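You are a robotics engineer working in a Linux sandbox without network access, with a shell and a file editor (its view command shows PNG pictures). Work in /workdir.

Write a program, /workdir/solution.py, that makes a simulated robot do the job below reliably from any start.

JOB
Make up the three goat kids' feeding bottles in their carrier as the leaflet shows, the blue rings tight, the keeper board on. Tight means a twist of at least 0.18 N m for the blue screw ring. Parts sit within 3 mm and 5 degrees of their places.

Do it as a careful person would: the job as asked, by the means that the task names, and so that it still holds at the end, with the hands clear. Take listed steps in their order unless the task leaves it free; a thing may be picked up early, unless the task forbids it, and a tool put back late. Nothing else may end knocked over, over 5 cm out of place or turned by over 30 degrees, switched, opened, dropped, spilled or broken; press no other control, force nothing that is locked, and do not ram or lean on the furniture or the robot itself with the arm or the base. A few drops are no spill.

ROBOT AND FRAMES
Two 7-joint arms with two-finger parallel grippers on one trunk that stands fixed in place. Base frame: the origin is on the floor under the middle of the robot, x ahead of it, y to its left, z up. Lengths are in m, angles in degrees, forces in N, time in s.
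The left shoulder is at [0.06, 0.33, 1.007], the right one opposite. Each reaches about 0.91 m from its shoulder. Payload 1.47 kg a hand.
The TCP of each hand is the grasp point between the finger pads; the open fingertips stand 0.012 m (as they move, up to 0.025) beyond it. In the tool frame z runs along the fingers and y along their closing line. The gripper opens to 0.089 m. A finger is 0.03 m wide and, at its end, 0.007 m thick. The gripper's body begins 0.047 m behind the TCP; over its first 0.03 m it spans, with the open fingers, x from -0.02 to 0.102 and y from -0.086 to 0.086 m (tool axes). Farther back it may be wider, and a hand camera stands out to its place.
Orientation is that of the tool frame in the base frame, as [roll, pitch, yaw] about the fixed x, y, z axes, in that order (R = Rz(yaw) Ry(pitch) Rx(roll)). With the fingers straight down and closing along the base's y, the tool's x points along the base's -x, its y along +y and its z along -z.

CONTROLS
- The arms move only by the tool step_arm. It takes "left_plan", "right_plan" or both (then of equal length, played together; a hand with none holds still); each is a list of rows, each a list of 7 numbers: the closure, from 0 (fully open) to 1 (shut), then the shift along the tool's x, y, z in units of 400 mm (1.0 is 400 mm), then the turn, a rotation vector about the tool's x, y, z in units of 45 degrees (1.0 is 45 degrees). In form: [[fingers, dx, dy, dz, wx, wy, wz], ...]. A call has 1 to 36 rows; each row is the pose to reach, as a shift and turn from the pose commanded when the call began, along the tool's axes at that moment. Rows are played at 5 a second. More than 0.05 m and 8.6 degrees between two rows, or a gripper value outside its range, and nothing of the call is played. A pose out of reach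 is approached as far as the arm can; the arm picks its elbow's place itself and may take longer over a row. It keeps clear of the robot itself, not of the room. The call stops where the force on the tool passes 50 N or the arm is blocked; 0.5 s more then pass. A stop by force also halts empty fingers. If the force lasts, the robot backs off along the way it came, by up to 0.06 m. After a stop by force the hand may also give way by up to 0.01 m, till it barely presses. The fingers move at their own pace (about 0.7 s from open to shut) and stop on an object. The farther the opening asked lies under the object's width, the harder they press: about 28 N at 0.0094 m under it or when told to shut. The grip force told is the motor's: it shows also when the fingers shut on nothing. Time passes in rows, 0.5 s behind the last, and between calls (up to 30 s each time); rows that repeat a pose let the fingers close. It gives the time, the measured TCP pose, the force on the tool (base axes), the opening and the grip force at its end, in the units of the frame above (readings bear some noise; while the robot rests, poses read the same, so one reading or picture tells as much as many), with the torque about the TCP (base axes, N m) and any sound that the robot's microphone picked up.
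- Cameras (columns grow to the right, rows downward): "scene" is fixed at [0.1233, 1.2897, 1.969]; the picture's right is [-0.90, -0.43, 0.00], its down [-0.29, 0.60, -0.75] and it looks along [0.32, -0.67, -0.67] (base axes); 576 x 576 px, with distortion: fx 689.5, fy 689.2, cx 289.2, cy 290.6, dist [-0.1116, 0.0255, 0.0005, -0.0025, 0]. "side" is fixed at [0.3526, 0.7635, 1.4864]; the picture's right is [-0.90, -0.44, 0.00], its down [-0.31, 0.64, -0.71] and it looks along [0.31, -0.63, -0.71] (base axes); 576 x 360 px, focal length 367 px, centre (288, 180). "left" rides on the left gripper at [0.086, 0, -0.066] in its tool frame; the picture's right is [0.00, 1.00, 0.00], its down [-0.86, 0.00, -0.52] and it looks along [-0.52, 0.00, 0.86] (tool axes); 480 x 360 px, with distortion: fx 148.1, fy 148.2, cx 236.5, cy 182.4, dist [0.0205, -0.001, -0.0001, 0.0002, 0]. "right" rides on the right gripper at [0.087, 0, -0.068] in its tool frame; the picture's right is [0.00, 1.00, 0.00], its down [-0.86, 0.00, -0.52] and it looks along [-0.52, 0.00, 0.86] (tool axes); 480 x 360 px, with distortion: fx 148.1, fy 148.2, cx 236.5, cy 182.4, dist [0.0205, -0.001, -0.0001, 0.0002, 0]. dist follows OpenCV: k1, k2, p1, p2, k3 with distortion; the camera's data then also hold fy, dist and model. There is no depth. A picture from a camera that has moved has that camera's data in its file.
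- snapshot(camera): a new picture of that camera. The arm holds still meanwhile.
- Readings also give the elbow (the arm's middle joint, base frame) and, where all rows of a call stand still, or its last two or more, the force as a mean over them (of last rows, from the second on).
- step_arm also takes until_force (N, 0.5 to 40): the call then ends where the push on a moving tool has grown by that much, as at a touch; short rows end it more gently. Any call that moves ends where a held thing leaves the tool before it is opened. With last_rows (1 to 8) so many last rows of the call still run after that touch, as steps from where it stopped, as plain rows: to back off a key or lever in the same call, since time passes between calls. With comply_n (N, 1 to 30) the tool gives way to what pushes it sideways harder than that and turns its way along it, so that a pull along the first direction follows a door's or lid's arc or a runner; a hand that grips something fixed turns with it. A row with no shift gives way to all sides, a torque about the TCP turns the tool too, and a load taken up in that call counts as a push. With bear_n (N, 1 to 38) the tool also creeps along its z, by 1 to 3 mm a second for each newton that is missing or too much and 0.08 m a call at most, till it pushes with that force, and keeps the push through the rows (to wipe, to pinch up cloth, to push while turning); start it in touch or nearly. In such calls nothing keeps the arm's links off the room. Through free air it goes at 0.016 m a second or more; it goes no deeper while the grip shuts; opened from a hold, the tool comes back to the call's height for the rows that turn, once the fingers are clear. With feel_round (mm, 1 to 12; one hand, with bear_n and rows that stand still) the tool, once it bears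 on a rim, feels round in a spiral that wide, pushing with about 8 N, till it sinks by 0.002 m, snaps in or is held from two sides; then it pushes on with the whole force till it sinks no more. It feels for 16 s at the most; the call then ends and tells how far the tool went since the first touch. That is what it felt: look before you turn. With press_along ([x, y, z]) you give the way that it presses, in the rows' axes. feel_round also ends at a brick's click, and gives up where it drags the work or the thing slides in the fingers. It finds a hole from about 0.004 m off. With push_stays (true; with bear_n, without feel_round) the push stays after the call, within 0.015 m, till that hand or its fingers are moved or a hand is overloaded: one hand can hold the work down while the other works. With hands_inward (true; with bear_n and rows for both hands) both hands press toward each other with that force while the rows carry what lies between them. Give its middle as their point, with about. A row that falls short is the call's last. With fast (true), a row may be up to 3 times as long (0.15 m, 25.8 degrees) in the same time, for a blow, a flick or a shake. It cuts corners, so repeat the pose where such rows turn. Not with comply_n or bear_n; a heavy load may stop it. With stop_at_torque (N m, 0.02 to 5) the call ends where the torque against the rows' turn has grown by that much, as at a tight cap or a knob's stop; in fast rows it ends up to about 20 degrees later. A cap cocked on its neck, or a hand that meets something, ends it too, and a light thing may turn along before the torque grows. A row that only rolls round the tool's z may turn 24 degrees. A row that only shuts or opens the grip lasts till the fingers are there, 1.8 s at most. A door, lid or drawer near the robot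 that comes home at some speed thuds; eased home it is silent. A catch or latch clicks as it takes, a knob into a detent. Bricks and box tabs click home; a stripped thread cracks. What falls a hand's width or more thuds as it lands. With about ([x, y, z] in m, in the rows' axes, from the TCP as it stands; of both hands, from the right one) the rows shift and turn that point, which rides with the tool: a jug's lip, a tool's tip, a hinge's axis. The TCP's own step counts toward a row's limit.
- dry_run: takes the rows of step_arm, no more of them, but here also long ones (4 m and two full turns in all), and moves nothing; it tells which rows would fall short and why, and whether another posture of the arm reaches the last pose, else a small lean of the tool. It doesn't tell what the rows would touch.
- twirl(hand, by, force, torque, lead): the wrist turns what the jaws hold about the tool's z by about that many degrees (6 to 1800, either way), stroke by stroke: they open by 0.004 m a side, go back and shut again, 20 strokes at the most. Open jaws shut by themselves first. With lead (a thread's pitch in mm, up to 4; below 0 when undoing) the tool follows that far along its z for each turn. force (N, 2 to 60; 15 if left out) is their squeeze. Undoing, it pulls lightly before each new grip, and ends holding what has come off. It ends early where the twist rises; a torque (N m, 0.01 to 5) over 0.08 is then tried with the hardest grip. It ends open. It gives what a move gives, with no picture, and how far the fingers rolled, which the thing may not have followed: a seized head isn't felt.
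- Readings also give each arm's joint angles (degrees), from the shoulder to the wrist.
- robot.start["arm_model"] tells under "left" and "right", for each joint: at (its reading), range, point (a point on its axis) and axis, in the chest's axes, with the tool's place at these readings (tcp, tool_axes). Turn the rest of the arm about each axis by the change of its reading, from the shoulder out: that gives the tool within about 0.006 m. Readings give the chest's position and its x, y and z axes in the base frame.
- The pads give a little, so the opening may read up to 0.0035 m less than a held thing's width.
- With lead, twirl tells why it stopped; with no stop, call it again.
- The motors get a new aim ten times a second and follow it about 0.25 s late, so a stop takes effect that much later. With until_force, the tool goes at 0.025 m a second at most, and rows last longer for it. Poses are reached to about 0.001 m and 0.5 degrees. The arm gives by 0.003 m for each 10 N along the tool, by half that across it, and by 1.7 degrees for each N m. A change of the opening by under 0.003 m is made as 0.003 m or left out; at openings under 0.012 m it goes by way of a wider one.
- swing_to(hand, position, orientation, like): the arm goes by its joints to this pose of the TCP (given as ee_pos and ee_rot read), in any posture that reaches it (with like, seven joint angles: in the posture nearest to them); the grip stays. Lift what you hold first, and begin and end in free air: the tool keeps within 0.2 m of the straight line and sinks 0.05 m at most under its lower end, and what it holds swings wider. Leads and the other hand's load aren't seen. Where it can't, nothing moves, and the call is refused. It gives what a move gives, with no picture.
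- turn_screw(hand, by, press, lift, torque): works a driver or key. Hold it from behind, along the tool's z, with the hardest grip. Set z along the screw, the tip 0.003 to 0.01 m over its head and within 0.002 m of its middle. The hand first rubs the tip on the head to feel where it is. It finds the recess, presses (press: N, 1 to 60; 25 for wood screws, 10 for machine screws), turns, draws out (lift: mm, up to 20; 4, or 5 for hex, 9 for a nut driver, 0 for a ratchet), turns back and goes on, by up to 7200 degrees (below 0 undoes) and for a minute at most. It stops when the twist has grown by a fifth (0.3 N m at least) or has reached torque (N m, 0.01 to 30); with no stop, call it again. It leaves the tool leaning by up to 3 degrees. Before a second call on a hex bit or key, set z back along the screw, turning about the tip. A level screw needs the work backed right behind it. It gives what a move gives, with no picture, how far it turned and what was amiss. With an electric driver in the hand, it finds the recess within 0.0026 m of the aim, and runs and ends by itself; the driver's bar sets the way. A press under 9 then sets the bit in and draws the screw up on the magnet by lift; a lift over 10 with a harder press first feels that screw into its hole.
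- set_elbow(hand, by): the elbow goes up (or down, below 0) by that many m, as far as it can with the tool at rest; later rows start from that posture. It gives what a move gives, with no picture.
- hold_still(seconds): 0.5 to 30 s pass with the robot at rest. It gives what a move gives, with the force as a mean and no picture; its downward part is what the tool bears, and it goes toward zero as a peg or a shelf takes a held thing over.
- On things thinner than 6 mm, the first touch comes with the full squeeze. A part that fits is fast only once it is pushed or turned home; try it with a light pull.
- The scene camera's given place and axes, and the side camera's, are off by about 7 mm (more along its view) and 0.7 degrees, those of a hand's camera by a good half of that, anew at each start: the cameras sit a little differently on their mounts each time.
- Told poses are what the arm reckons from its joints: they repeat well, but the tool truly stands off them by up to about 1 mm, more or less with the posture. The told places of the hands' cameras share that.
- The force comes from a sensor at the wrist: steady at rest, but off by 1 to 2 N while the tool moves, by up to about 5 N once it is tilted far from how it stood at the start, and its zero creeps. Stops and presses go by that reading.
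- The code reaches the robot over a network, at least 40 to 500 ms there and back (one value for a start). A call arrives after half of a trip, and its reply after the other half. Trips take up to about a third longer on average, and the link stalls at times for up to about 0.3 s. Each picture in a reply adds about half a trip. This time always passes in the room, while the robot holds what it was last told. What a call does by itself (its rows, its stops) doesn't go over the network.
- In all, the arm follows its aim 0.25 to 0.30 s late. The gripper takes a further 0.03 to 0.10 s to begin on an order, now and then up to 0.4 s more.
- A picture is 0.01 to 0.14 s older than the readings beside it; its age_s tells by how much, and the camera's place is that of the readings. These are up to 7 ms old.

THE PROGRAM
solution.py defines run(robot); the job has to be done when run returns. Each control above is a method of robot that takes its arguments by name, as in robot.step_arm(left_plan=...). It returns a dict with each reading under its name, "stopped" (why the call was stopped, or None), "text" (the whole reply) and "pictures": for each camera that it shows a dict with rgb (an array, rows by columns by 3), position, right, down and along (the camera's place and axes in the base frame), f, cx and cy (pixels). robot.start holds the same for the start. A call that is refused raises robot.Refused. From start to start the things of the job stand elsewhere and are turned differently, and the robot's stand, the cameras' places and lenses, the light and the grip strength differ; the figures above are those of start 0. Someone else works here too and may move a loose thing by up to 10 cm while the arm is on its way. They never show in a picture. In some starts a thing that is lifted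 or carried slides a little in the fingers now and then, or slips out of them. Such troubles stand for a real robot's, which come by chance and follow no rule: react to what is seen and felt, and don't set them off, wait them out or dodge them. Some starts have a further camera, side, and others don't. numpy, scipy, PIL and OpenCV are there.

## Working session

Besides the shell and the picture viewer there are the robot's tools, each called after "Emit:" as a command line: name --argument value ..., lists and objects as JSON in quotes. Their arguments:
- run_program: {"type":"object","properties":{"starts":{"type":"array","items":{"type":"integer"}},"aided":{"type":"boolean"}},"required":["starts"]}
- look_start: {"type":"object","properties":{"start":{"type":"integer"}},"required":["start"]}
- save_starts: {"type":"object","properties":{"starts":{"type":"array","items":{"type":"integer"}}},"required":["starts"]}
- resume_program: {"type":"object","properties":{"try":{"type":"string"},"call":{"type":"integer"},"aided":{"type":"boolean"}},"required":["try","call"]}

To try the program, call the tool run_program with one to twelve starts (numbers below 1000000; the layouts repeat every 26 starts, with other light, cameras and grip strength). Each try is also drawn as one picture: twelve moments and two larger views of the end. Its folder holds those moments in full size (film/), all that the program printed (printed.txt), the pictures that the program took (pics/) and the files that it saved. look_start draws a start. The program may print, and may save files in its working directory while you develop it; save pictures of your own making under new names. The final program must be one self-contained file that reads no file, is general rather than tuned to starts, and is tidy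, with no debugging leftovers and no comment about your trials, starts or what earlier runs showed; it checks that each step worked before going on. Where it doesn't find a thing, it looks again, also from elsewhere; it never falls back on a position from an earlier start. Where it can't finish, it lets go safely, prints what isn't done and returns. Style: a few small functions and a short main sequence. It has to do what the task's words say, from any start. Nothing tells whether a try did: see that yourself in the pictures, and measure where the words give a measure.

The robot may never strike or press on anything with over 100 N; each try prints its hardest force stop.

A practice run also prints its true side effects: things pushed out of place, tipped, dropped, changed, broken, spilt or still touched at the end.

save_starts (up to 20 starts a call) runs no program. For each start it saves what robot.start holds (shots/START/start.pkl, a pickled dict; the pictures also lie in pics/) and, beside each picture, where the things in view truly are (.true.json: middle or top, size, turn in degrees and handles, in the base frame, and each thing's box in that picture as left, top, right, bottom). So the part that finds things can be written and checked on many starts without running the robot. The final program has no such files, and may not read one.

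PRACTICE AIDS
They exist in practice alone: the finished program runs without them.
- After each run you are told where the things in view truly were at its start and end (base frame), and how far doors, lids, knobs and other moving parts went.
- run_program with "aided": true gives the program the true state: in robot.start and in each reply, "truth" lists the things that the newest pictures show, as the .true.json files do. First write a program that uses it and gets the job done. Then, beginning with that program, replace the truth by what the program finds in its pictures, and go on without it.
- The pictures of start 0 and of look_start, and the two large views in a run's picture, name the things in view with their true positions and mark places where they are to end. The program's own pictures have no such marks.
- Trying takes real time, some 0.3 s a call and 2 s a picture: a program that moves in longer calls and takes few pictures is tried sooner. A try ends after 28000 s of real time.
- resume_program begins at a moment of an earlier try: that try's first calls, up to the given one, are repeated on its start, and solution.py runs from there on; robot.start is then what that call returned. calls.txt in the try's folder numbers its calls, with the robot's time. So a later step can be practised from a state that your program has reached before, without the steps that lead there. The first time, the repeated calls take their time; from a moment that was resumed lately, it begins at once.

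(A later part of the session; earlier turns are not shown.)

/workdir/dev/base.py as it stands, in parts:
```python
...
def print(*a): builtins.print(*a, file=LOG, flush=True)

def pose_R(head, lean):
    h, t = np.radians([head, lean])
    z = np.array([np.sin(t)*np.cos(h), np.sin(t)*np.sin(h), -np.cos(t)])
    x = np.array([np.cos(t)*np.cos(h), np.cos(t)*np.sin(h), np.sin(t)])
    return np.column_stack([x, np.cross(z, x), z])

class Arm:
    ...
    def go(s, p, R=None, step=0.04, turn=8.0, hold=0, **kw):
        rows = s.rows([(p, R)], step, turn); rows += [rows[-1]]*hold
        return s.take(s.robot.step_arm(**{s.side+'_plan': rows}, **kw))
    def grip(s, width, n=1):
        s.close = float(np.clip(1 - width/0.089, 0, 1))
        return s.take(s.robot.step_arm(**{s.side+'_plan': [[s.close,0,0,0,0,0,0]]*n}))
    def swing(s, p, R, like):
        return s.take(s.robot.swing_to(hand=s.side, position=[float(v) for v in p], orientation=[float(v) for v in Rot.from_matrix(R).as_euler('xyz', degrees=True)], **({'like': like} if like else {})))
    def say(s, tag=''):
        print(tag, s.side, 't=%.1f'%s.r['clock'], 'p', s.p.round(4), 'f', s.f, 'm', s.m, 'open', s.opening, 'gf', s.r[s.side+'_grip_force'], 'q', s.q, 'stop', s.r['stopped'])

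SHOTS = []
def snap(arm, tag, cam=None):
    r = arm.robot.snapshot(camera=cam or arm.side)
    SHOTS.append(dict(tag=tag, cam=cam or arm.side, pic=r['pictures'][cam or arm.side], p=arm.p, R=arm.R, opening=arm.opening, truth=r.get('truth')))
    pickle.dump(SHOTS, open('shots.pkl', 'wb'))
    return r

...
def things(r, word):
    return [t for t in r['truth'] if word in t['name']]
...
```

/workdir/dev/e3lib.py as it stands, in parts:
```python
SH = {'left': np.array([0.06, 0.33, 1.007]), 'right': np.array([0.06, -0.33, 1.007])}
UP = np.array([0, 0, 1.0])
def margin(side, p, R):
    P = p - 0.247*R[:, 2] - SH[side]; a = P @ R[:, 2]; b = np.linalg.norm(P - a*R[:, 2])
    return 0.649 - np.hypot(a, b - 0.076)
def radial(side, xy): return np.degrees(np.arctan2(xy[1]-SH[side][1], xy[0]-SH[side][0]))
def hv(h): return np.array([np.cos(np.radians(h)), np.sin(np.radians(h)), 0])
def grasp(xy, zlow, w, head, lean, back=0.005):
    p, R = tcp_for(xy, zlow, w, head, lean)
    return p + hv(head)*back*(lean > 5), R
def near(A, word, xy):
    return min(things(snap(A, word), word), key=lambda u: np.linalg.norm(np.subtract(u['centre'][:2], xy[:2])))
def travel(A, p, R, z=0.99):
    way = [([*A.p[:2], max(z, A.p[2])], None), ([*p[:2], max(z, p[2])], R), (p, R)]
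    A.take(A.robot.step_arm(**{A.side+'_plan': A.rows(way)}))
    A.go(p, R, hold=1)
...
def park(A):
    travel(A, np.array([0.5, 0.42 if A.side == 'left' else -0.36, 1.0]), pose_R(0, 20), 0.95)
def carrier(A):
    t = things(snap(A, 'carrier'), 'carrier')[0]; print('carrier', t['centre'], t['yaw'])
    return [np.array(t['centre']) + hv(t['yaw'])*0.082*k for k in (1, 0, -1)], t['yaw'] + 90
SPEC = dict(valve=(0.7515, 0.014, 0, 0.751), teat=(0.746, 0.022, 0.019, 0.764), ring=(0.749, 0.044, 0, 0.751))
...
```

View /workdir/tmp/a.png

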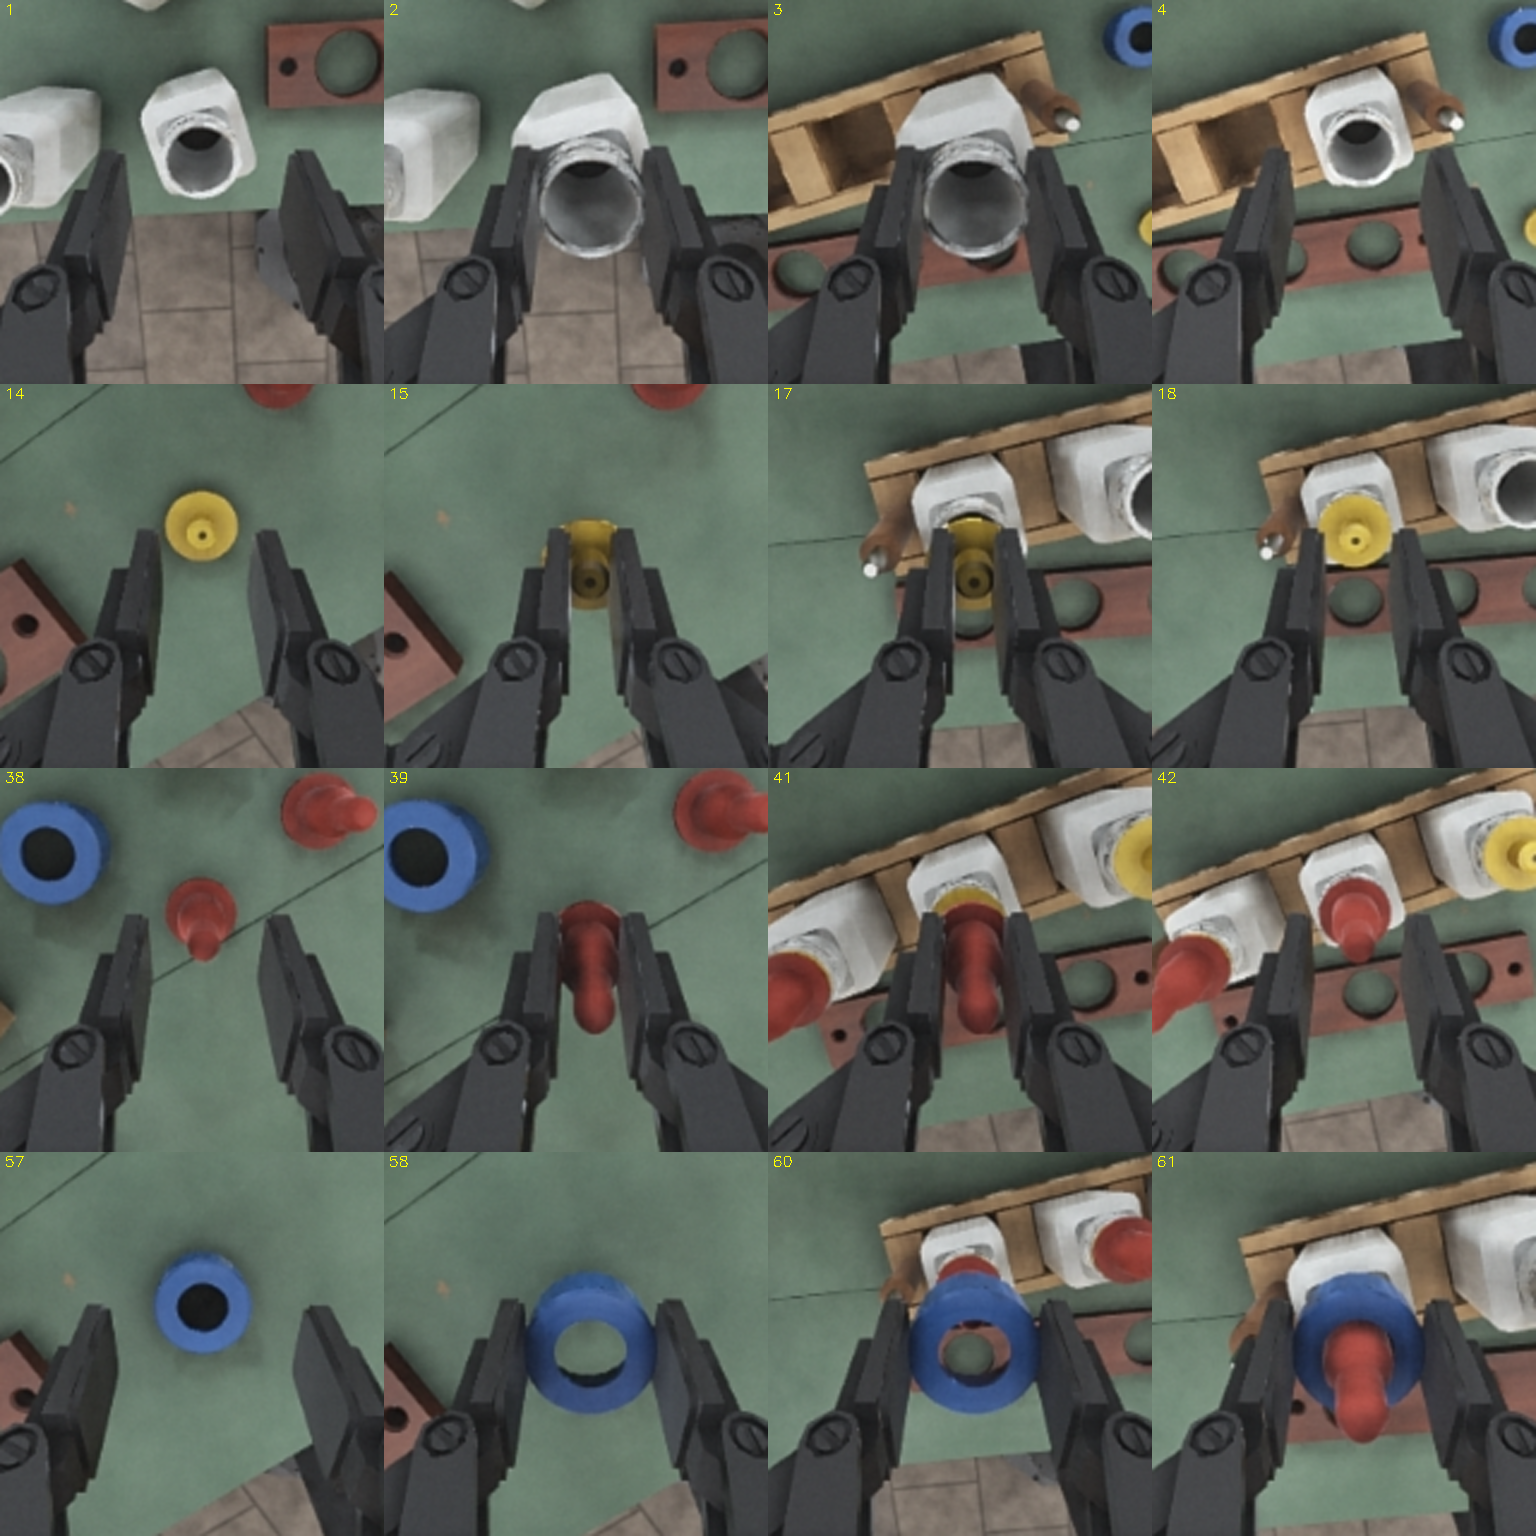

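```bash
cd /workdir; python3 - <<'E'
s=open('dev/base.py').read()
s=s.replace("        s.r = r\n","        s.r = r\n        for l in r['text'].split('\\n'):\n            if l and not l.startswith(('left', 'right', 'chest', 'clock')) and 'changed by as much' not in l: print('   TEXT', l[:200])\n")
open('dev/base.py','w').write(s)
E
cat > dev/e6.py <<'E'
def watch(A, word, off, tag):
    c = A.p + A.R @ off; r = snap(A, word + '_' + tag); SHOTS[-1]['off'] = off
    ts = things(r, word)
    if not ts: print('  ', tag, 'not in view'); return None
    t = min(ts, key=lambda u: np.linalg.norm(np.subtract(u['centre'], c)))
    d = np.array(t['centre']) - c
    print('  ', tag, 'SLIP' if np.linalg.norm(d) > 0.0025 or t['tilt'] > 2 else '', d.round(4), 'tilt', t['tilt'], 'yaw', t['yaw'], 'open', A.opening, 'z %.3f' % A.p[2], t['centre'])
    return t
def carry(A, word, xy, zlow, w, head, lean, sq, target, zc, head2, z, over, back=0.005):
    A.close = 1 - (w+0.016)/0.089
    for k in range(3):
        p, R = grasp(xy, zlow, w, head, lean, back)
        travel(A, p + UP*0.045, R, 0.96 if k == 0 else 0)
        t = near(A, word, xy); moved = np.linalg.norm(np.subtract(t['centre'][:2], xy[:2])); xy = t['centre']
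        if moved < 0.003: break
        print('MOVED', word, moved, 't', A.r['clock'])
    p, R = grasp(xy, zlow, w, head, lean, back)
    A.go(p, R, step=0.02, hold=1); off = A.R.T @ (np.array(xy) - A.p); watch(A, word, off, 'around'); A.grip(sq); A.say('grip ' + word)
    t = watch(A, word, off, 'gripped'); off = A.R.T @ (np.array(t['centre']) - A.p)
    A.go(p + UP*0.02, R); watch(A, word, off, 'lift')
    A.go([*p[:2], z], R); watch(A, word, off, 'high')
    R = pose_R(head2, lean); p = np.array([*target[:2], zc]) - R @ off
    A.go([*(p - hv(head2)*0.045)[:2], z], R); t = watch(A, word, off, 'look')
    if t is None or np.linalg.norm(np.array(t['centre']) - A.p - A.R @ off) > 0.02:
        print('LOST'); snap(A, 'lost', 'scene'); print([(u['name'][-6:], u['centre'], u['tilt']) for u in SHOTS[-1]['truth'] if word in u['name']]); A.grip(w + 0.016); return False
    off = A.R.T @ (np.array(t['centre']) - A.p); p = np.array([*target[:2], zc]) - R @ off
    travel(A, p + UP*over, R, z); watch(A, word, off, 'above')
    A.go(p - UP*0.012, R, until_force=4); print('   short by %.4f' % (A.p[2] - p[2]), A.f)
    A.grip(w + 0.008); A.go(A.p + UP*0.05, R, hold=1); t = near(A, word, target); print('   placed', np.subtract(t['centre'], [*target[:2], zc]).round(4), t['centre'], t['tilt'], t['yaw'], 'margin %.3f' % margin(A.side, p + UP*over, R))
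    return True
def run(robot):
    L, Rt = Arm(robot, 'left'), Arm(robot, 'right'); like = [0, 10, 0, 90, 0, 60, 0]; S = robot.start
    L.swing([0.52, 0.36, 1.0], pose_R(0, 30), like); Rt.swing([0.55, -0.30, 0.98], pose_R(10, 30), like)
    snap(L, 'cal'); snap(Rt, 'cal')
    for p, h, t in [([0.62, -0.16, 0.90], -30, 25), ([0.64, -0.12, 0.90], 70, 15), ([0.64, -0.2, 0.90], 20, 45)]:
        Rt.go(p, pose_R(h, t), hold=1); snap(Rt, 'cal')
    park(Rt)
    for p, h, t in [([0.62, 0.22, 0.94], 55, 20), ([0.62, 0.16, 0.94], 0, 40), ([0.62, 0.20, 0.94], -75, 25), ([0.66, 0.17, 0.94], -15, 5)]:
        L.go(p, pose_R(h, t), hold=1); snap(L, 'cal')
    pockets, n = carrier(L); ok = True
    for t, k in zip(sorted(things(S, 'feeding'), key=lambda t: t['centre'][1]), range(3)):
        c = pockets[k]; d = n - (t['yaw'] + 90); hp = (radial('left', t['centre']) + radial('left', c) - d)/2
        ok = carry(L, 'feeding', t['centre'], 0.842, 0.036, hp, 20, 0, c, 0.814, hp + d, 1.0, 0.045)
        pockets, n = carrier(L)
    for word, zc, over in (('valve', 0.8762, 0.015), ('teat', 0.899, 0.02), ('ring', 0.876, 0.06)):
        t = min(things(S, word), key=lambda t: np.linalg.norm(t['centre'][:2] - SH['left'][:2])); zlow, w, sq, _ = SPEC[word]; h = radial('left', t['centre'])
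        lean = next((u for u in (20, 25, 30, 35) if margin('left', *grasp(t['centre'], zlow, w, h, u)) > 0.01), None)
        if lean is None or not ok: continue
        b = near(L, 'feeding', pockets[1])['centre']
        ok = carry(L, word, t['centre'], zlow, w, h, lean, sq, b, zc, radial('left', b), 0.97, over)
    pockets, n = carrier(L)
    t = things(S, 'keeper')[0]
    carry(L, 'keeper', t['centre'], 0.7415, 0.059, t['yaw'], 15, 0, pockets[1], 0.861, n - 90, 0.96, 0.02, back=0.008)
    carrier(L); park(L); snap(L, 'end'); snap(L, 'end', 'scene')
E
cat dev/base.py dev/e3lib.py dev/e6.py > solution.py
```

```text
(no output)
```

Emit:
run_program --starts '[15,1,3,10,13,22,24,19]' --aided true

```text
start 15: the program ran to its end; ended at 128 s after 105 calls; force stops 0; side effects: none; picture: runs/013_start15/film.png
truly, at the start (base frame, m): wooden bottle carrier middle [0.723, 0.135, 0.807], turned -69.0 degrees; square feeding bottle middle [0.573, 0.406, 0.799], turned -80.0 degrees; yellow flow valve middle [0.596, -0.067, 0.751], turned -70.0 degrees; red rubber teat middle [0.59, 0.004, 0.764], turned -73.0 degrees; square feeding bottle middle [0.652, 0.506, 0.799], turned -98.0 degrees; yellow flow valve middle [0.676, -0.071, 0.751], turned -82.0 degrees; red rubber teat middle [0.692, -0.137, 0.764], turned -109.0 degrees; square feeding bottle middle [0.793, 0.393, 0.799], turned -101.0 degrees; yellow flow valve middle [0.618, -0.13, 0.751], turned -63.0 degrees; red rubber teat middle [0.683, -0.21, 0.764], turned -99.0 degrees; dark keeper board middle [0.557, 0.202, 0.746], turned -87.0 degrees; blue screw ring middle [0.76, -0.073, 0.751], turned -24.0 degrees; blue screw ring middle [0.834, -0.176, 0.751], turned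 5.0 degrees; blue screw ring middle [0.767, -0.252, 0.751], turned -5.0 degrees
truly, at the end (base frame, m): wooden bottle carrier middle [0.723, 0.134, 0.807], turned -69.0 degrees; square feeding bottle middle [0.723, 0.135, 0.814], turned -69.0 degrees; yellow flow valve middle [0.596, -0.067, 0.751], turned -70.0 degrees; red rubber teat middle [0.59, 0.004, 0.764], turned -73.0 degrees; square feeding bottle middle [0.065, 0.212, 0.072], turned -168.0 degrees; yellow flow valve middle [0.676, -0.071, 0.751], turned -82.0 degrees; red rubber teat middle [0.692, -0.137, 0.764], turned -109.0 degrees; square feeding bottle middle [0.753, 0.056, 0.814], turned -70.0 degrees; yellow flow valve middle [0.618, -0.13, 0.751], turned -63.0 degrees; red rubber teat middle [0.683, -0.21, 0.764], turned -99.0 degrees; dark keeper board middle [0.723, 0.134, 0.862], turned -69.0 degrees; blue screw ring middle [0.76, -0.073, 0.751], turned -24.0 degrees; blue screw ring middle [0.834, -0.176, 0.751], turned 5.0 degrees; blue screw ring middle [0.767, -0.252, 0.751], turned -5.0 degrees

start 1: the program ran to its end; ended at 125 s after 126 calls; force stops 0; side effects: none; picture: runs/013_start1/film.png
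truly, at the start (base frame, m): wooden bottle carrier middle [0.75, 0.152, 0.807], turned -97.0 degrees; square feeding bottle middle [0.625, 0.331, 0.799], turned -77.0 degrees; yellow flow valve middle [0.652, -0.133, 0.751], turned -82.0 degrees; red rubber teat middle [0.668, -0.068, 0.764], turned -86.0 degrees; square feeding bottle middle [0.661, 0.528, 0.799], turned -60.0 degrees; yellow flow valve middle [0.582, -0.092, 0.751], turned -123.0 degrees; red rubber teat middle [0.739, -0.176, 0.764], turned -96.0 degrees; square feeding bottle middle [0.746, 0.366, 0.799], turned -94.0 degrees; yellow flow valve middle [0.586, -0.217, 0.751], turned -80.0 degrees; red rubber teat middle [0.655, -0.191, 0.764], turned -92.0 degrees; dark keeper board middle [0.571, 0.125, 0.746], turned -83.0 degrees; blue screw ring middle [0.764, -0.061, 0.751], turned 30.0 degrees; blue screw ring middle [0.866, -0.152, 0.751], turned 3.0 degrees; blue screw ring middle [0.741, -0.251, 0.751], turned -7.0 degrees
truly, at the end (base frame, m): wooden bottle carrier middle [0.75, 0.152, 0.807], turned -97.0 degrees; square feeding bottle middle [0.74, 0.069, 0.814], turned -97.0 degrees; yellow flow valve middle [0.652, -0.133, 0.751], turned -82.0 degrees; red rubber teat middle [0.668, -0.068, 0.764], turned -86.0 degrees; square feeding bottle middle [0.759, 0.234, 0.814], turned -97.0 degrees; yellow flow valve middle [0.542, -0.124, 0.751], turned -123.0 degrees; red rubber teat middle [0.739, -0.176, 0.764], turned -96.0 degrees; square feeding bottle middle [0.75, 0.152, 0.814], turned -97.0 degrees; yellow flow valve middle [0.586, -0.217, 0.751], turned -80.0 degrees; red rubber teat middle [0.655, -0.191, 0.764], turned -92.0 degrees; dark keeper board middle [0.75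, 0.152, 0.862], turned -97.0 degrees; blue screw ring middle [0.764, -0.061, 0.751], turned 30.0 degrees; blue screw ring middle [0.866, -0.152, 0.751], turned 3.0 degrees; blue screw ring middle [0.741, -0.251, 0.751], turned -7.0 degrees

start 3: the program ran to its end; ended at 190 s after 174 calls; force stops 1, the hardest at 50 N; side effects: pw teat on the floor; picture: runs/013_start3/film.png
truly, at the start (base frame, m): wooden bottle carrier middle [0.729, 0.147, 0.807], turned -85.0 degrees; square feeding bottle middle [0.617, 0.328, 0.799], turned -79.0 degrees; yellow flow valve middle [0.556, -0.063, 0.751], turned -68.0 degrees; red rubber teat middle [0.649, -0.064, 0.764], turned -100.0 degrees; square feeding bottle middle [0.697, 0.531, 0.799], turned -89.0 degrees; yellow flow valve middle [0.567, -0.132, 0.751], turned -82.0 degrees; red rubber teat middle [0.745, -0.164, 0.764], turned -108.0 degrees; square feeding bottle middle [0.708, 0.397, 0.799], turned -98.0 degrees; yellow flow valve middle [0.621, -0.193, 0.751], turned -117.0 degrees; red rubber teat middle [0.683, -0.224, 0.764], turned -77.0 degrees; dark keeper board middle [0.586, 0.122, 0.746], turned -89.0 degrees; blue screw ring middle [0.745, -0.079, 0.751], turned 28.0 degrees; blue screw ring middle [0.832, -0.025, 0.751], turned 34.0 degrees; blue screw ring middle [0.88, -0.106, 0.751], turned 23.0 degrees
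truly, at the end (base frame, m): wooden bottle carrier middle [0.755, -0.034, 0.807], turned -85.0 degrees; square feeding bottle middle [0.764, -0.119, 0.814], turned -85.0 degrees; yellow flow valve middle [0.68, -0.012, 0.752], turned -31.0 degrees; red rubber teat middle [0.104, 0.33, 0.011], turned 18.0 degrees; square feeding bottle middle [0.748, 0.05, 0.814], turned -85.0 degrees; yellow flow valve middle [0.614, -0.151, 0.751], turned -72.0 degrees; red rubber teat middle [0.736, -0.208, 0.764], turned -132.0 degrees; square feeding bottle middle [0.714, 0.176, 0.799], turned -58.0 degrees; yellow flow valve middle [0.621, -0.193, 0.751], turned -117.0 degrees; red rubber teat middle [0.683, -0.224, 0.764], turned -77.0 degrees; dark keeper board middle [0.549, 0.008, 0.746], turned -96.0 degrees; blue screw ring middle [0.775, -0.2, 0.751], turned -2.0 degrees; blue screw ring middle [0.832, -0.025, 0.751], turned 34.0 degrees; blue screw ring middle [0.88, -0.106, 0.751], turned 23.0 degrees

start 10: the program ran to its end; ended at 213 s after 173 calls; force stops 0; side effects: none; picture: runs/013_start10/film.png
truly, at the start (base frame, m): wooden bottle carrier middle [0.711, 0.188, 0.807], turned -96.0 degrees; square feeding bottle middle [0.597, 0.4, 0.799], turned -82.0 degrees; yellow flow valve middle [0.555, -0.058, 0.751], turned -70.0 degrees; red rubber teat middle [0.642, 0.008, 0.764], turned -92.0 degrees; square feeding bottle middle [0.587, 0.495, 0.799], turned -107.0 degrees; yellow flow valve middle [0.613, -0.056, 0.751], turned -79.0 degrees; red rubber teat middle [0.674, -0.098, 0.764], turned -116.0 degrees; square feeding bottle middle [0.807, 0.397, 0.799], turned -71.0 degrees; yellow flow valve middle [0.553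, -0.173, 0.751], turned -110.0 degrees; red rubber teat middle [0.683, -0.163, 0.764], turned -62.0 degrees; dark keeper board middle [0.553, 0.147, 0.746], turned -90.0 degrees; blue screw ring middle [0.736, -0.038, 0.751], turned 4.0 degrees; blue screw ring middle [0.802, -0.135, 0.751], turned -12.0 degrees; blue screw ring middle [0.76, -0.242, 0.751], turned 28.0 degrees
truly, at the end (base frame, m): wooden bottle carrier middle [0.711, 0.188, 0.807], turned -96.0 degrees; square feeding bottle middle [0.711, 0.188, 0.814], turned -95.0 degrees; yellow flow valve middle [0.711, 0.188, 0.876], turned -41.0 degrees; red rubber teat middle [0.711, 0.188, 0.899], turned -73.0 degrees; square feeding bottle middle [0.72, 0.271, 0.814], turned -96.0 degrees; yellow flow valve middle [0.613, -0.056, 0.751], turned -79.0 degrees; red rubber teat middle [0.674, -0.098, 0.764], turned -116.0 degrees; square feeding bottle middle [0.701, 0.105, 0.814], turned -96.0 degrees; yellow flow valve middle [0.553, -0.173, 0.751], turned -110.0 degrees; red rubber teat middle [0.683, -0.163, 0.764], turned -62.0 degrees; dark keeper board middle [0.712, 0.188, 0.862], turned -96.0 degrees; blue screw ring middle [0.711, 0.188, 0.876], turned 20.0 degrees; blue screw ring middle [0.802, -0.135, 0.751], turned -12.0 degrees; blue screw ring middle [0.76, -0.242, 0.751], turned 28.0 degrees

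start 13: the program ran to its end; ended at 211 s after 173 calls; force stops 0; side effects: none; picture: runs/013_start13/film.png
truly, at the start (base frame, m): wooden bottle carrier middle [0.7, 0.16, 0.807], turned -89.0 degrees; square feeding bottle middle [0.585, 0.379, 0.799], turned -93.0 degrees; yellow flow valve middle [0.603, -0.048, 0.751], turned -87.0 degrees; red rubber teat middle [0.665, -0.061, 0.764], turned -101.0 degrees; square feeding bottle middle [0.587, 0.49, 0.799], turned -113.0 degrees; yellow flow valve middle [0.548, -0.124, 0.751], turned -78.0 degrees; red rubber teat middle [0.658, -0.123, 0.764], turned -65.0 degrees; square feeding bottle middle [0.685, 0.464, 0.799], turned -60.0 degrees; yellow flow valve middle [0.559, -0.193, 0.751], turned -72.0 degrees; red rubber teat middle [0.685, -0.2, 0.764], turned -113.0 degrees; dark keeper board middle [0.602, 0.147, 0.746], turned -89.0 degrees; blue screw ring middle [0.771, -0.101, 0.751], turned -24.0 degrees; blue screw ring middle [0.845, -0.029, 0.751], turned -9.0 degrees; blue screw ring middle [0.809, -0.235, 0.751], turned -12.0 degrees
truly, at the end (base frame, m): wooden bottle carrier middle [0.7, 0.159, 0.807], turned -89.0 degrees; square feeding bottle middle [0.701, 0.076, 0.814], turned -89.0 degrees; yellow flow valve middle [0.699, 0.159, 0.876], turned -68.0 degrees; red rubber teat middle [0.699, 0.159, 0.899], turned -83.0 degrees; square feeding bottle middle [0.698, 0.243, 0.814], turned -89.0 degrees; yellow flow valve middle [0.548, -0.124, 0.751], turned -78.0 degrees; red rubber teat middle [0.657, -0.125, 0.764], turned -64.0 degrees; square feeding bottle middle [0.699, 0.159, 0.814], turned -89.0 degrees; yellow flow valve middle [0.559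, -0.193, 0.751], turned -72.0 degrees; red rubber teat middle [0.685, -0.2, 0.764], turned -113.0 degrees; dark keeper board middle [0.602, 0.147, 0.746], turned -89.0 degrees; blue screw ring middle [0.671, -0.009, 0.762], turned 68.0 degrees; blue screw ring middle [0.845, -0.029, 0.751], turned -9.0 degrees; blue screw ring middle [0.809, -0.235, 0.751], turned -12.0 degrees

start 22: the program ran to its end; ended at 214 s after 173 calls; force stops 0; side effects: none; picture: runs/013_start22/film.png
truly, at the start (base frame, m): wooden bottle carrier middle [0.729, 0.139, 0.807], turned -68.0 degrees; square feeding bottle middle [0.683, 0.345, 0.799], turned -88.0 degrees; yellow flow valve middle [0.586, -0.054, 0.751], turned -106.0 degrees; red rubber teat middle [0.652, -0.073, 0.764], turned -82.0 degrees; square feeding bottle middle [0.596, 0.453, 0.799], turned -63.0 degrees; yellow flow valve middle [0.553, -0.144, 0.751], turned -116.0 degrees; red rubber teat middle [0.666, -0.132, 0.764], turned -75.0 degrees; square feeding bottle middle [0.731, 0.452, 0.799], turned -58.0 degrees; yellow flow valve middle [0.592, -0.239, 0.751], turned -100.0 degrees; red rubber teat middle [0.687, -0.214, 0.764], turned -120.0 degrees; dark keeper board middle [0.589, 0.177, 0.746], turned -89.0 degrees; blue screw ring middle [0.747, -0.083, 0.751], turned -16.0 degrees; blue screw ring middle [0.858, -0.081, 0.751], turned 29.0 degrees; blue screw ring middle [0.781, -0.168, 0.751], turned -26.0 degrees
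truly, at the end (base frame, m): wooden bottle carrier middle [0.728, 0.138, 0.807], turned -69.0 degrees; square feeding bottle middle [0.758, 0.06, 0.814], turned -69.0 degrees; yellow flow valve middle [0.875, 0.2, 0.752], turned -39.0 degrees; red rubber teat middle [0.731, 0.139, 0.861], turned -71.0 degrees; square feeding bottle middle [0.698, 0.217, 0.814], turned -69.0 degrees; yellow flow valve middle [0.553, -0.144, 0.751], turned -116.0 degrees; red rubber teat middle [0.666, -0.132, 0.764], turned -75.0 degrees; square feeding bottle middle [0.705, 0.13, 0.819], turned -69.0 degrees; yellow flow valve middle [0.592, -0.239, 0.751], turned -100.0 degrees; red rubber teat middle [0.687, -0.214, 0.764], turned -120.0 degrees; dark keeper board middle [0.728, 0.138, 0.862], turned -69.0 degrees; blue screw ring middle [0.728, 0.138, 0.871], turned -12.0 degrees; blue screw ring middle [0.858, -0.081, 0.751], turned 29.0 degrees; blue screw ring middle [0.781, -0.168, 0.751], turned -26.0 degrees

start 24: the program ran to its end; ended at 134 s after 108 calls; force stops 0; side effects: pw bottle on the floor; picture: runs/013_start24/film.png
truly, at the start (base frame, m): wooden bottle carrier middle [0.699, 0.167, 0.807], turned -85.0 degrees; square feeding bottle middle [0.549, 0.39, 0.799], turned -91.0 degrees; yellow flow valve middle [0.577, -0.054, 0.751], turned -87.0 degrees; red rubber teat middle [0.704, -0.045, 0.764], turned -108.0 degrees; square feeding bottle middle [0.729, 0.52, 0.799], turned -89.0 degrees; yellow flow valve middle [0.553, -0.112, 0.751], turned -99.0 degrees; red rubber teat middle [0.682, -0.116, 0.764], turned -63.0 degrees; square feeding bottle middle [0.806, 0.309, 0.799], turned -97.0 degrees; yellow flow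 valve middle [0.559, -0.213, 0.751], turned -74.0 degrees; red rubber teat middle [0.654, -0.248, 0.764], turned -98.0 degrees; dark keeper board middle [0.573, 0.193, 0.746], turned -89.0 degrees; blue screw ring middle [0.797, 0.018, 0.751], turned -18.0 degrees; blue screw ring middle [0.867, -0.116, 0.751], turned -25.0 degrees; blue screw ring middle [0.758, -0.229, 0.751], turned -26.0 degrees
truly, at the end (base frame, m): wooden bottle carrier middle [0.699, 0.167, 0.807], turned -85.0 degrees; square feeding bottle middle [0.699, 0.167, 0.814], turned -84.0 degrees; yellow flow valve middle [0.577, -0.054, 0.751], turned -87.0 degrees; red rubber teat middle [0.704, -0.045, 0.764], turned -108.0 degrees; square feeding bottle middle [0.375, 0.146, 0.026], turned 139.0 degrees; yellow flow valve middle [0.553, -0.112, 0.751], turned -99.0 degrees; red rubber teat middle [0.682, -0.116, 0.764], turned -63.0 degrees; square feeding bottle middle [0.707, 0.084, 0.814], turned -85.0 degrees; yellow flow valve middle [0.559, -0.213, 0.751], turned -74.0 degrees; red rubber teat middle [0.654, -0.248, 0.764], turned -98.0 degrees; dark keeper board middle [0.699, 0.167, 0.862], turned -85.0 degrees; blue screw ring middle [0.797, 0.018, 0.751], turned -18.0 degrees; blue screw ring middle [0.867, -0.116, 0.751], turned -25.0 degrees; blue screw ring middle [0.758, -0.229, 0.751], turned -26.0 degrees

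start 19: the program ran to its end; ended at 231 s after 173 calls; force stops 0; side effects: none; picture: runs/013_start19/film.png
truly, at the start (base frame, m): wooden bottle carrier middle [0.705, 0.191, 0.807], turned -90.0 degrees; square feeding bottle middle [0.55, 0.399, 0.799], turned -87.0 degrees; yellow flow valve middle [0.651, -0.078, 0.751], turned -72.0 degrees; red rubber teat middle [0.611, -0.009, 0.764], turned -62.0 degrees; square feeding bottle middle [0.66, 0.529, 0.799], turned -110.0 degrees; yellow flow valve middle [0.654, -0.171, 0.751], turned -67.0 degrees; red rubber teat middle [0.724, -0.098, 0.764], turned -94.0 degrees; square feeding bottle middle [0.72, 0.386, 0.799], turned -91.0 degrees; yellow flow valve middle [0.59, -0.207, 0.751], turned -59.0 degrees; red rubber teat middle [0.768, -0.242, 0.764], turned -70.0 degrees; dark keeper board middle [0.596, 0.186, 0.746], turned -84.0 degrees; blue screw ring middle [0.767, 0.001, 0.751], turned 9.0 degrees; blue screw ring middle [0.901, -0.115, 0.751], turned 17.0 degrees; blue screw ring middle [0.83, -0.066, 0.751], turned 0.0 degrees
truly, at the end (base frame, m): wooden bottle carrier middle [0.704, 0.188, 0.807], turned -90.0 degrees; square feeding bottle middle [0.705, 0.187, 0.814], turned -90.0 degrees; yellow flow valve middle [0.705, 0.188, 0.876], turned -45.0 degrees; red rubber teat middle [0.705, 0.188, 0.899], turned -41.0 degrees; square feeding bottle middle [0.704, 0.272, 0.814], turned -90.0 degrees; yellow flow valve middle [0.654, -0.171, 0.751], turned -67.0 degrees; red rubber teat middle [0.724, -0.098, 0.764], turned -94.0 degrees; square feeding bottle middle [0.705, 0.101, 0.844], turned -91.0 degrees; yellow flow valve middle [0.59, -0.207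, 0.751], turned -59.0 degrees; red rubber teat middle [0.768, -0.242, 0.764], turned -70.0 degrees; dark keeper board middle [0.704, 0.19, 0.888], turned -90.0 degrees; blue screw ring middle [0.705, 0.187, 0.876], turned 22.0 degrees; blue screw ring middle [0.901, -0.115, 0.751], turned 17.0 degrees; blue screw ring middle [0.83, -0.066, 0.751], turned 0.0 degrees
```

```bash
cd /workdir; for d in runs/013*; do echo == $d; grep -E "MOVED|SLIP|LOST|TEXT|not in view|^\[" $d/log.txt | cut -c1-170; tail -4 $d/log.txt | cut -c1-150; done
```

```text
== runs/013_start1
   around SLIP [-0.04  -0.032  0.   ] tilt 0 yaw -123.0 open 0.03 z 0.780 [0.542, -0.124, 0.751]
   gripped SLIP [-0.04   -0.0321  0.    ] tilt 0 yaw -123.0 open 0.0 z 0.780 [0.542, -0.124, 0.751]
   lift SLIP [-0.0006 -0.0003 -0.0189] tilt 0 yaw -123.0 open 0.0 z 0.799 [0.542, -0.124, 0.751]
   high SLIP [-0.0003  0.0009 -0.1898] tilt 0 yaw -123.0 open 0.0 z 0.970 [0.542, -0.124, 0.751]
   look SLIP [-0.0552 -0.296  -0.1909] tilt 0 yaw -82.0 open 0.0 z 0.971 [0.652, -0.133, 0.751]
LOST
[(' valve', [0.652, -0.133, 0.751], 0), (' valve', [0.542, -0.124, 0.751], 0), (' valve', [0.586, -0.217, 0.751], 0)]
   above  [ 0.0001 -0.      0.0001] tilt 0 yaw -97.0 open 0.0592 z 0.901 [0.75, 0.152, 0.881]
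   short by 0.0004 [ 0.4  0.5 -0.1]
   placed [0.    0.    0.001] [0.75, 0.152, 0.862] 0 -97.0 margin 0.004
carrier [0.75, 0.152, 0.807] -97.0
== runs/013_start10
   above  [ 0.0004 -0.0005  0.0007] tilt 0 yaw -96.0 open 0.0592 z 0.901 [0.711, 0.188, 0.881]
   short by 0.0002 [-0.8  0.4  0.3]
   placed [0.001 0.    0.001] [0.712, 0.188, 0.862] 0 -96.0 margin 0.047
carrier [0.711, 0.188, 0.807] -96.0
== runs/013_start13
   look SLIP [-0.0029  0.0009  0.0005] tilt 3 yaw -89.0 open 0.0352 z 0.999 [0.655, 0.174, 0.928]
   above SLIP [-0.0001  0.0014 -0.0007] tilt 3 yaw -89.0 open 0.0352 z 0.930 [0.7, 0.161, 0.859]
   TEXT heard: thud
   lift SLIP [ 0.0015 -0.0034 -0.0005] tilt 0 yaw -89.0 open 0.0 z 1.012 [0.602, 0.147, 0.746]
   high SLIP [-0.0014 -0.0071 -0.0002] tilt 0 yaw -89.0 open 0.0 z 1.012 [0.602, 0.147, 0.746]
   look SLIP [-0.0027 -0.011  -0.0023] tilt 0 yaw -89.0 open 0.0 z 1.012 [0.602, 0.147, 0.746]
   above SLIP [-0.0057 -0.0213 -0.0283] tilt 0 yaw -89.0 open 0.0 z 1.028 [0.602, 0.147, 0.746]
   above SLIP [-0.0057 -0.0213 -0.0283] tilt 0 yaw -89.0 open 0.0 z 1.028 [0.602, 0.147, 0.746]
   short by -0.0435 [ 0.1 -0.1 -0.3]
   placed [-0.098 -0.012 -0.115] [0.602, 0.147, 0.746] 0 -89.0 margin -0.003
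carrier [0.7, 0.159, 0.807] -89.0
== runs/013_start15
   TEXT stopped in row 8 (left hand): the held thing left the tool; the commanded pose is now the measured one
   look SLIP [ 0.072  -0.0615 -0.115 ] tilt 0 yaw -69.0 open 0.0 z 1.000 [0.723, 0.135, 0.814]
LOST
[('bottle', [0.723, 0.135, 0.814], 0), ('bottle', [0.357, 0.231, 0.421], 6), ('bottle', [0.753, 0.056, 0.814], 0)]
   TEXT heard: thud
   look SLIP [-0.0002  0.0004 -0.0066] tilt 1 yaw -69.0 open 0.0588 z 0.960 [0.706, 0.178, 0.934]
   above  [-0.0001 -0.0003  0.0005] tilt 1 yaw -69.0 open 0.0588 z 0.906 [0.723, 0.133, 0.88]
   short by 0.0154 [-0.8  0.6 -0.4]
   placed [0.    0.    0.001] [0.723, 0.134, 0.862] 0 -69.0 margin 0.054
carrier [0.723, 0.134, 0.807] -69.0
== runs/013_start19
   look SLIP [0.0004 0.0037 0.0014] tilt 4 yaw -90.0 open 0.0355 z 1.000 [0.66, 0.119, 0.93]
   above SLIP [-0.0001  0.0005  0.0005] tilt 4 yaw -90.0 open 0.0355 z 0.930 [0.705, 0.109, 0.86]
   above SLIP [-0.0003  0.001   0.011 ] tilt 11 yaw -90.0 open 0.0587 z 0.896 [0.704, 0.19, 0.888]
   above SLIP [-0.0003  0.001   0.011 ] tilt 11 yaw -90.0 open 0.0587 z 0.896 [0.704, 0.19, 0.888]
   short by 0.0158 [1.1 1.2 0.1]
   placed [0.    0.002 0.027] [0.704, 0.19, 0.888] 11 -90.0 margin 0.061
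carrier [0.704, 0.188, 0.807] -90.0
== runs/013_start22
   look SLIP [-0.016   0.0018  0.0021] tilt 19 yaw -73.0 open 0.0355 z 1.000 [0.699, 0.064, 0.931]
   above SLIP [0.0003 0.0005 0.0001] tilt 19 yaw -73.0 open 0.0355 z 0.925 [0.759, 0.063, 0.857]
   look SLIP [ 0.0084 -0.0013  0.0004] tilt 9 yaw -69.0 open 0.0353 z 1.001 [0.693, 0.144, 0.93]
   above SLIP [-0.0006  0.0008  0.0004] tilt 9 yaw -69.0 open 0.0353 z 0.929 [0.728, 0.138, 0.859]
   lift SLIP [ 0.0005 -0.0005  0.0034] tilt 0 yaw -16.0 open 0.0437 z 0.794 [0.747, -0.082, 0.772]
   above SLIP [0.0004 0.0007 0.0064] tilt 4 yaw -69.0 open 0.0588 z 0.885 [0.727, 0.139, 0.872]
   above SLIP [0.0004 0.0007 0.0064] tilt 4 yaw -69.0 open 0.0588 z 0.885 [0.727, 0.139, 0.872]
   short by 0.0032 [ 2.2 -0.9 -0.9]
   placed [-0.001  0.     0.001] [0.728, 0.138, 0.862] 0 -69.0 margin 0.051
carrier [0.728, 0.138, 0.807] -69.0
== runs/013_start24
   TEXT stopped in row 8 (left hand): the held thing left the tool; the commanded pose is now the measured one
   look SLIP [ 0.0539 -0.0758 -0.115 ] tilt 0 yaw -84.0 open 0.0 z 1.000 [0.699, 0.167, 0.814]
LOST
[('bottle', [0.699, 0.167, 0.814], 0), ('bottle', [0.336, 0.259, 0.058], 82), ('bottle', [0.707, 0.084, 0.814], 0)]
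   TEXT heard: thud
MOVED keeper 0.05247856705360767 t 106.6
   above  [0.0011 0.0008 0.0003] tilt 0 yaw -85.0 open 0.0588 z 0.901 [0.7, 0.168, 0.881]
   short by 0.0003 [ 0.2 -0.3 -0.4]
   placed [0.    0.    0.001] [0.699, 0.167, 0.862] 0 -85.0 margin 0.068
carrier [0.699, 0.167, 0.807] -85.0
== runs/013_start3
   look SLIP [0.0072 0.0071 0.0009] tilt 12 yaw -78.0 open 0.0364 z 1.000 [0.692, 0.156, 0.93]
   above SLIP [-0.0091  0.0083 -0.0027] tilt 18 yaw -77.0 open 0.0371 z 0.930 [0.72, 0.154, 0.857]
   TEXT heard: thud
   TEXT heard: thud
   TEXT heard: thud, thud
   TEXT stops so far: 1
   TEXT stopped in row 6 (left hand): the arm was blocked; the commanded pose is now the measured one
   TEXT stops so far: 2
   TEXT stopped in row 3 (left hand): the arm was blocked; the commanded pose is now the measured one
MOVED ring 0.0996393496566492 t 148.5
   TEXT stops so far: 3, the hardest at 50 N
   TEXT stopped in row 3 (left hand): the force on the tool passed its limit at 50 N (the readings are from after the stop); the commanded pose is now the measured one
   TEXT stops so far: 3, the hardest at 50 N
MOVED ring 0.019723082923316038 t 151.7
   TEXT stops so far: 3, the hardest at 50 N
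   TEXT stops so far: 3, the hardest at 50 N
   TEXT stops so far: 3, the hardest at 50 N
   TEXT stops so far: 3, the hardest at 50 N
   gripped SLIP [ 0.0009 -0.0035 -0.0015] tilt 0 yaw -2.0 open 0.0564 z 0.870 [0.774, -0.199, 0.751]
   TEXT stops so far: 3, the hardest at 50 N
   TEXT stops so far: 3, the hardest at 50 N
   high SLIP [ 0.0026 -0.0002  0.0001] tilt 0 yaw -2.0 open 0.0564 z 0.870 [0.775, -0.2, 0.751]
   TEXT stops so far: 3, the hardest at 50 N
   TEXT stopped in row 3 (left hand): the held thing left the tool; the commanded pose is now the measured one
   look SLIP [ 0.0408 -0.058  -0.0333] tilt 0 yaw -2.0 open 0.0 z 0.904 [0.775, -0.2, 0.751]
LOST
[('w ring', [0.775, -0.2, 0.751], 0), ('w ring', [0.832, -0.025, 0.751], 0), ('w ring', [0.88, -0.106, 0.751], 0)]
   TEXT stops so far: 3, the hardest at 50 N
   TEXT stops so far: 3, the hardest at 50 N
   TEXT stops so far: 3, the hardest at 50 N
   TEXT stops so far: 3, the hardest at 50 N
   TEXT stops so far: 3, the hardest at 50 N
   TEXT stops so far: 3, the hardest at 50 N
   TEXT stops so far: 3, the hardest at 50 N
   TEXT stops so far: 3, the hardest at 50 N
   TEXT stops so far: 3, the hardest at 50 N
   TEXT stops so far: 3, the hardest at 50 N
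   TEXT stops so far: 3, the hardest at 50 N
   TEXT heard: thud
   TEXT stops so far: 3, the hardest at 50 N
   TEXT stops so far: 3, the hardest at 50 N
   TEXT stops so far: 3, the hardest at 50 N
   TEXT stops so far: 3, the hardest at 50 N
   placed [-0.206  0.042 -0.115] [0.549, 0.008, 0.746] 0 -96.0 margin -0.040
carrier [0.755, -0.034, 0.807] -85.0
   TEXT stops so far: 3, the hardest at 50 N
   TEXT stops so far: 3, the hardest at 50 N
```

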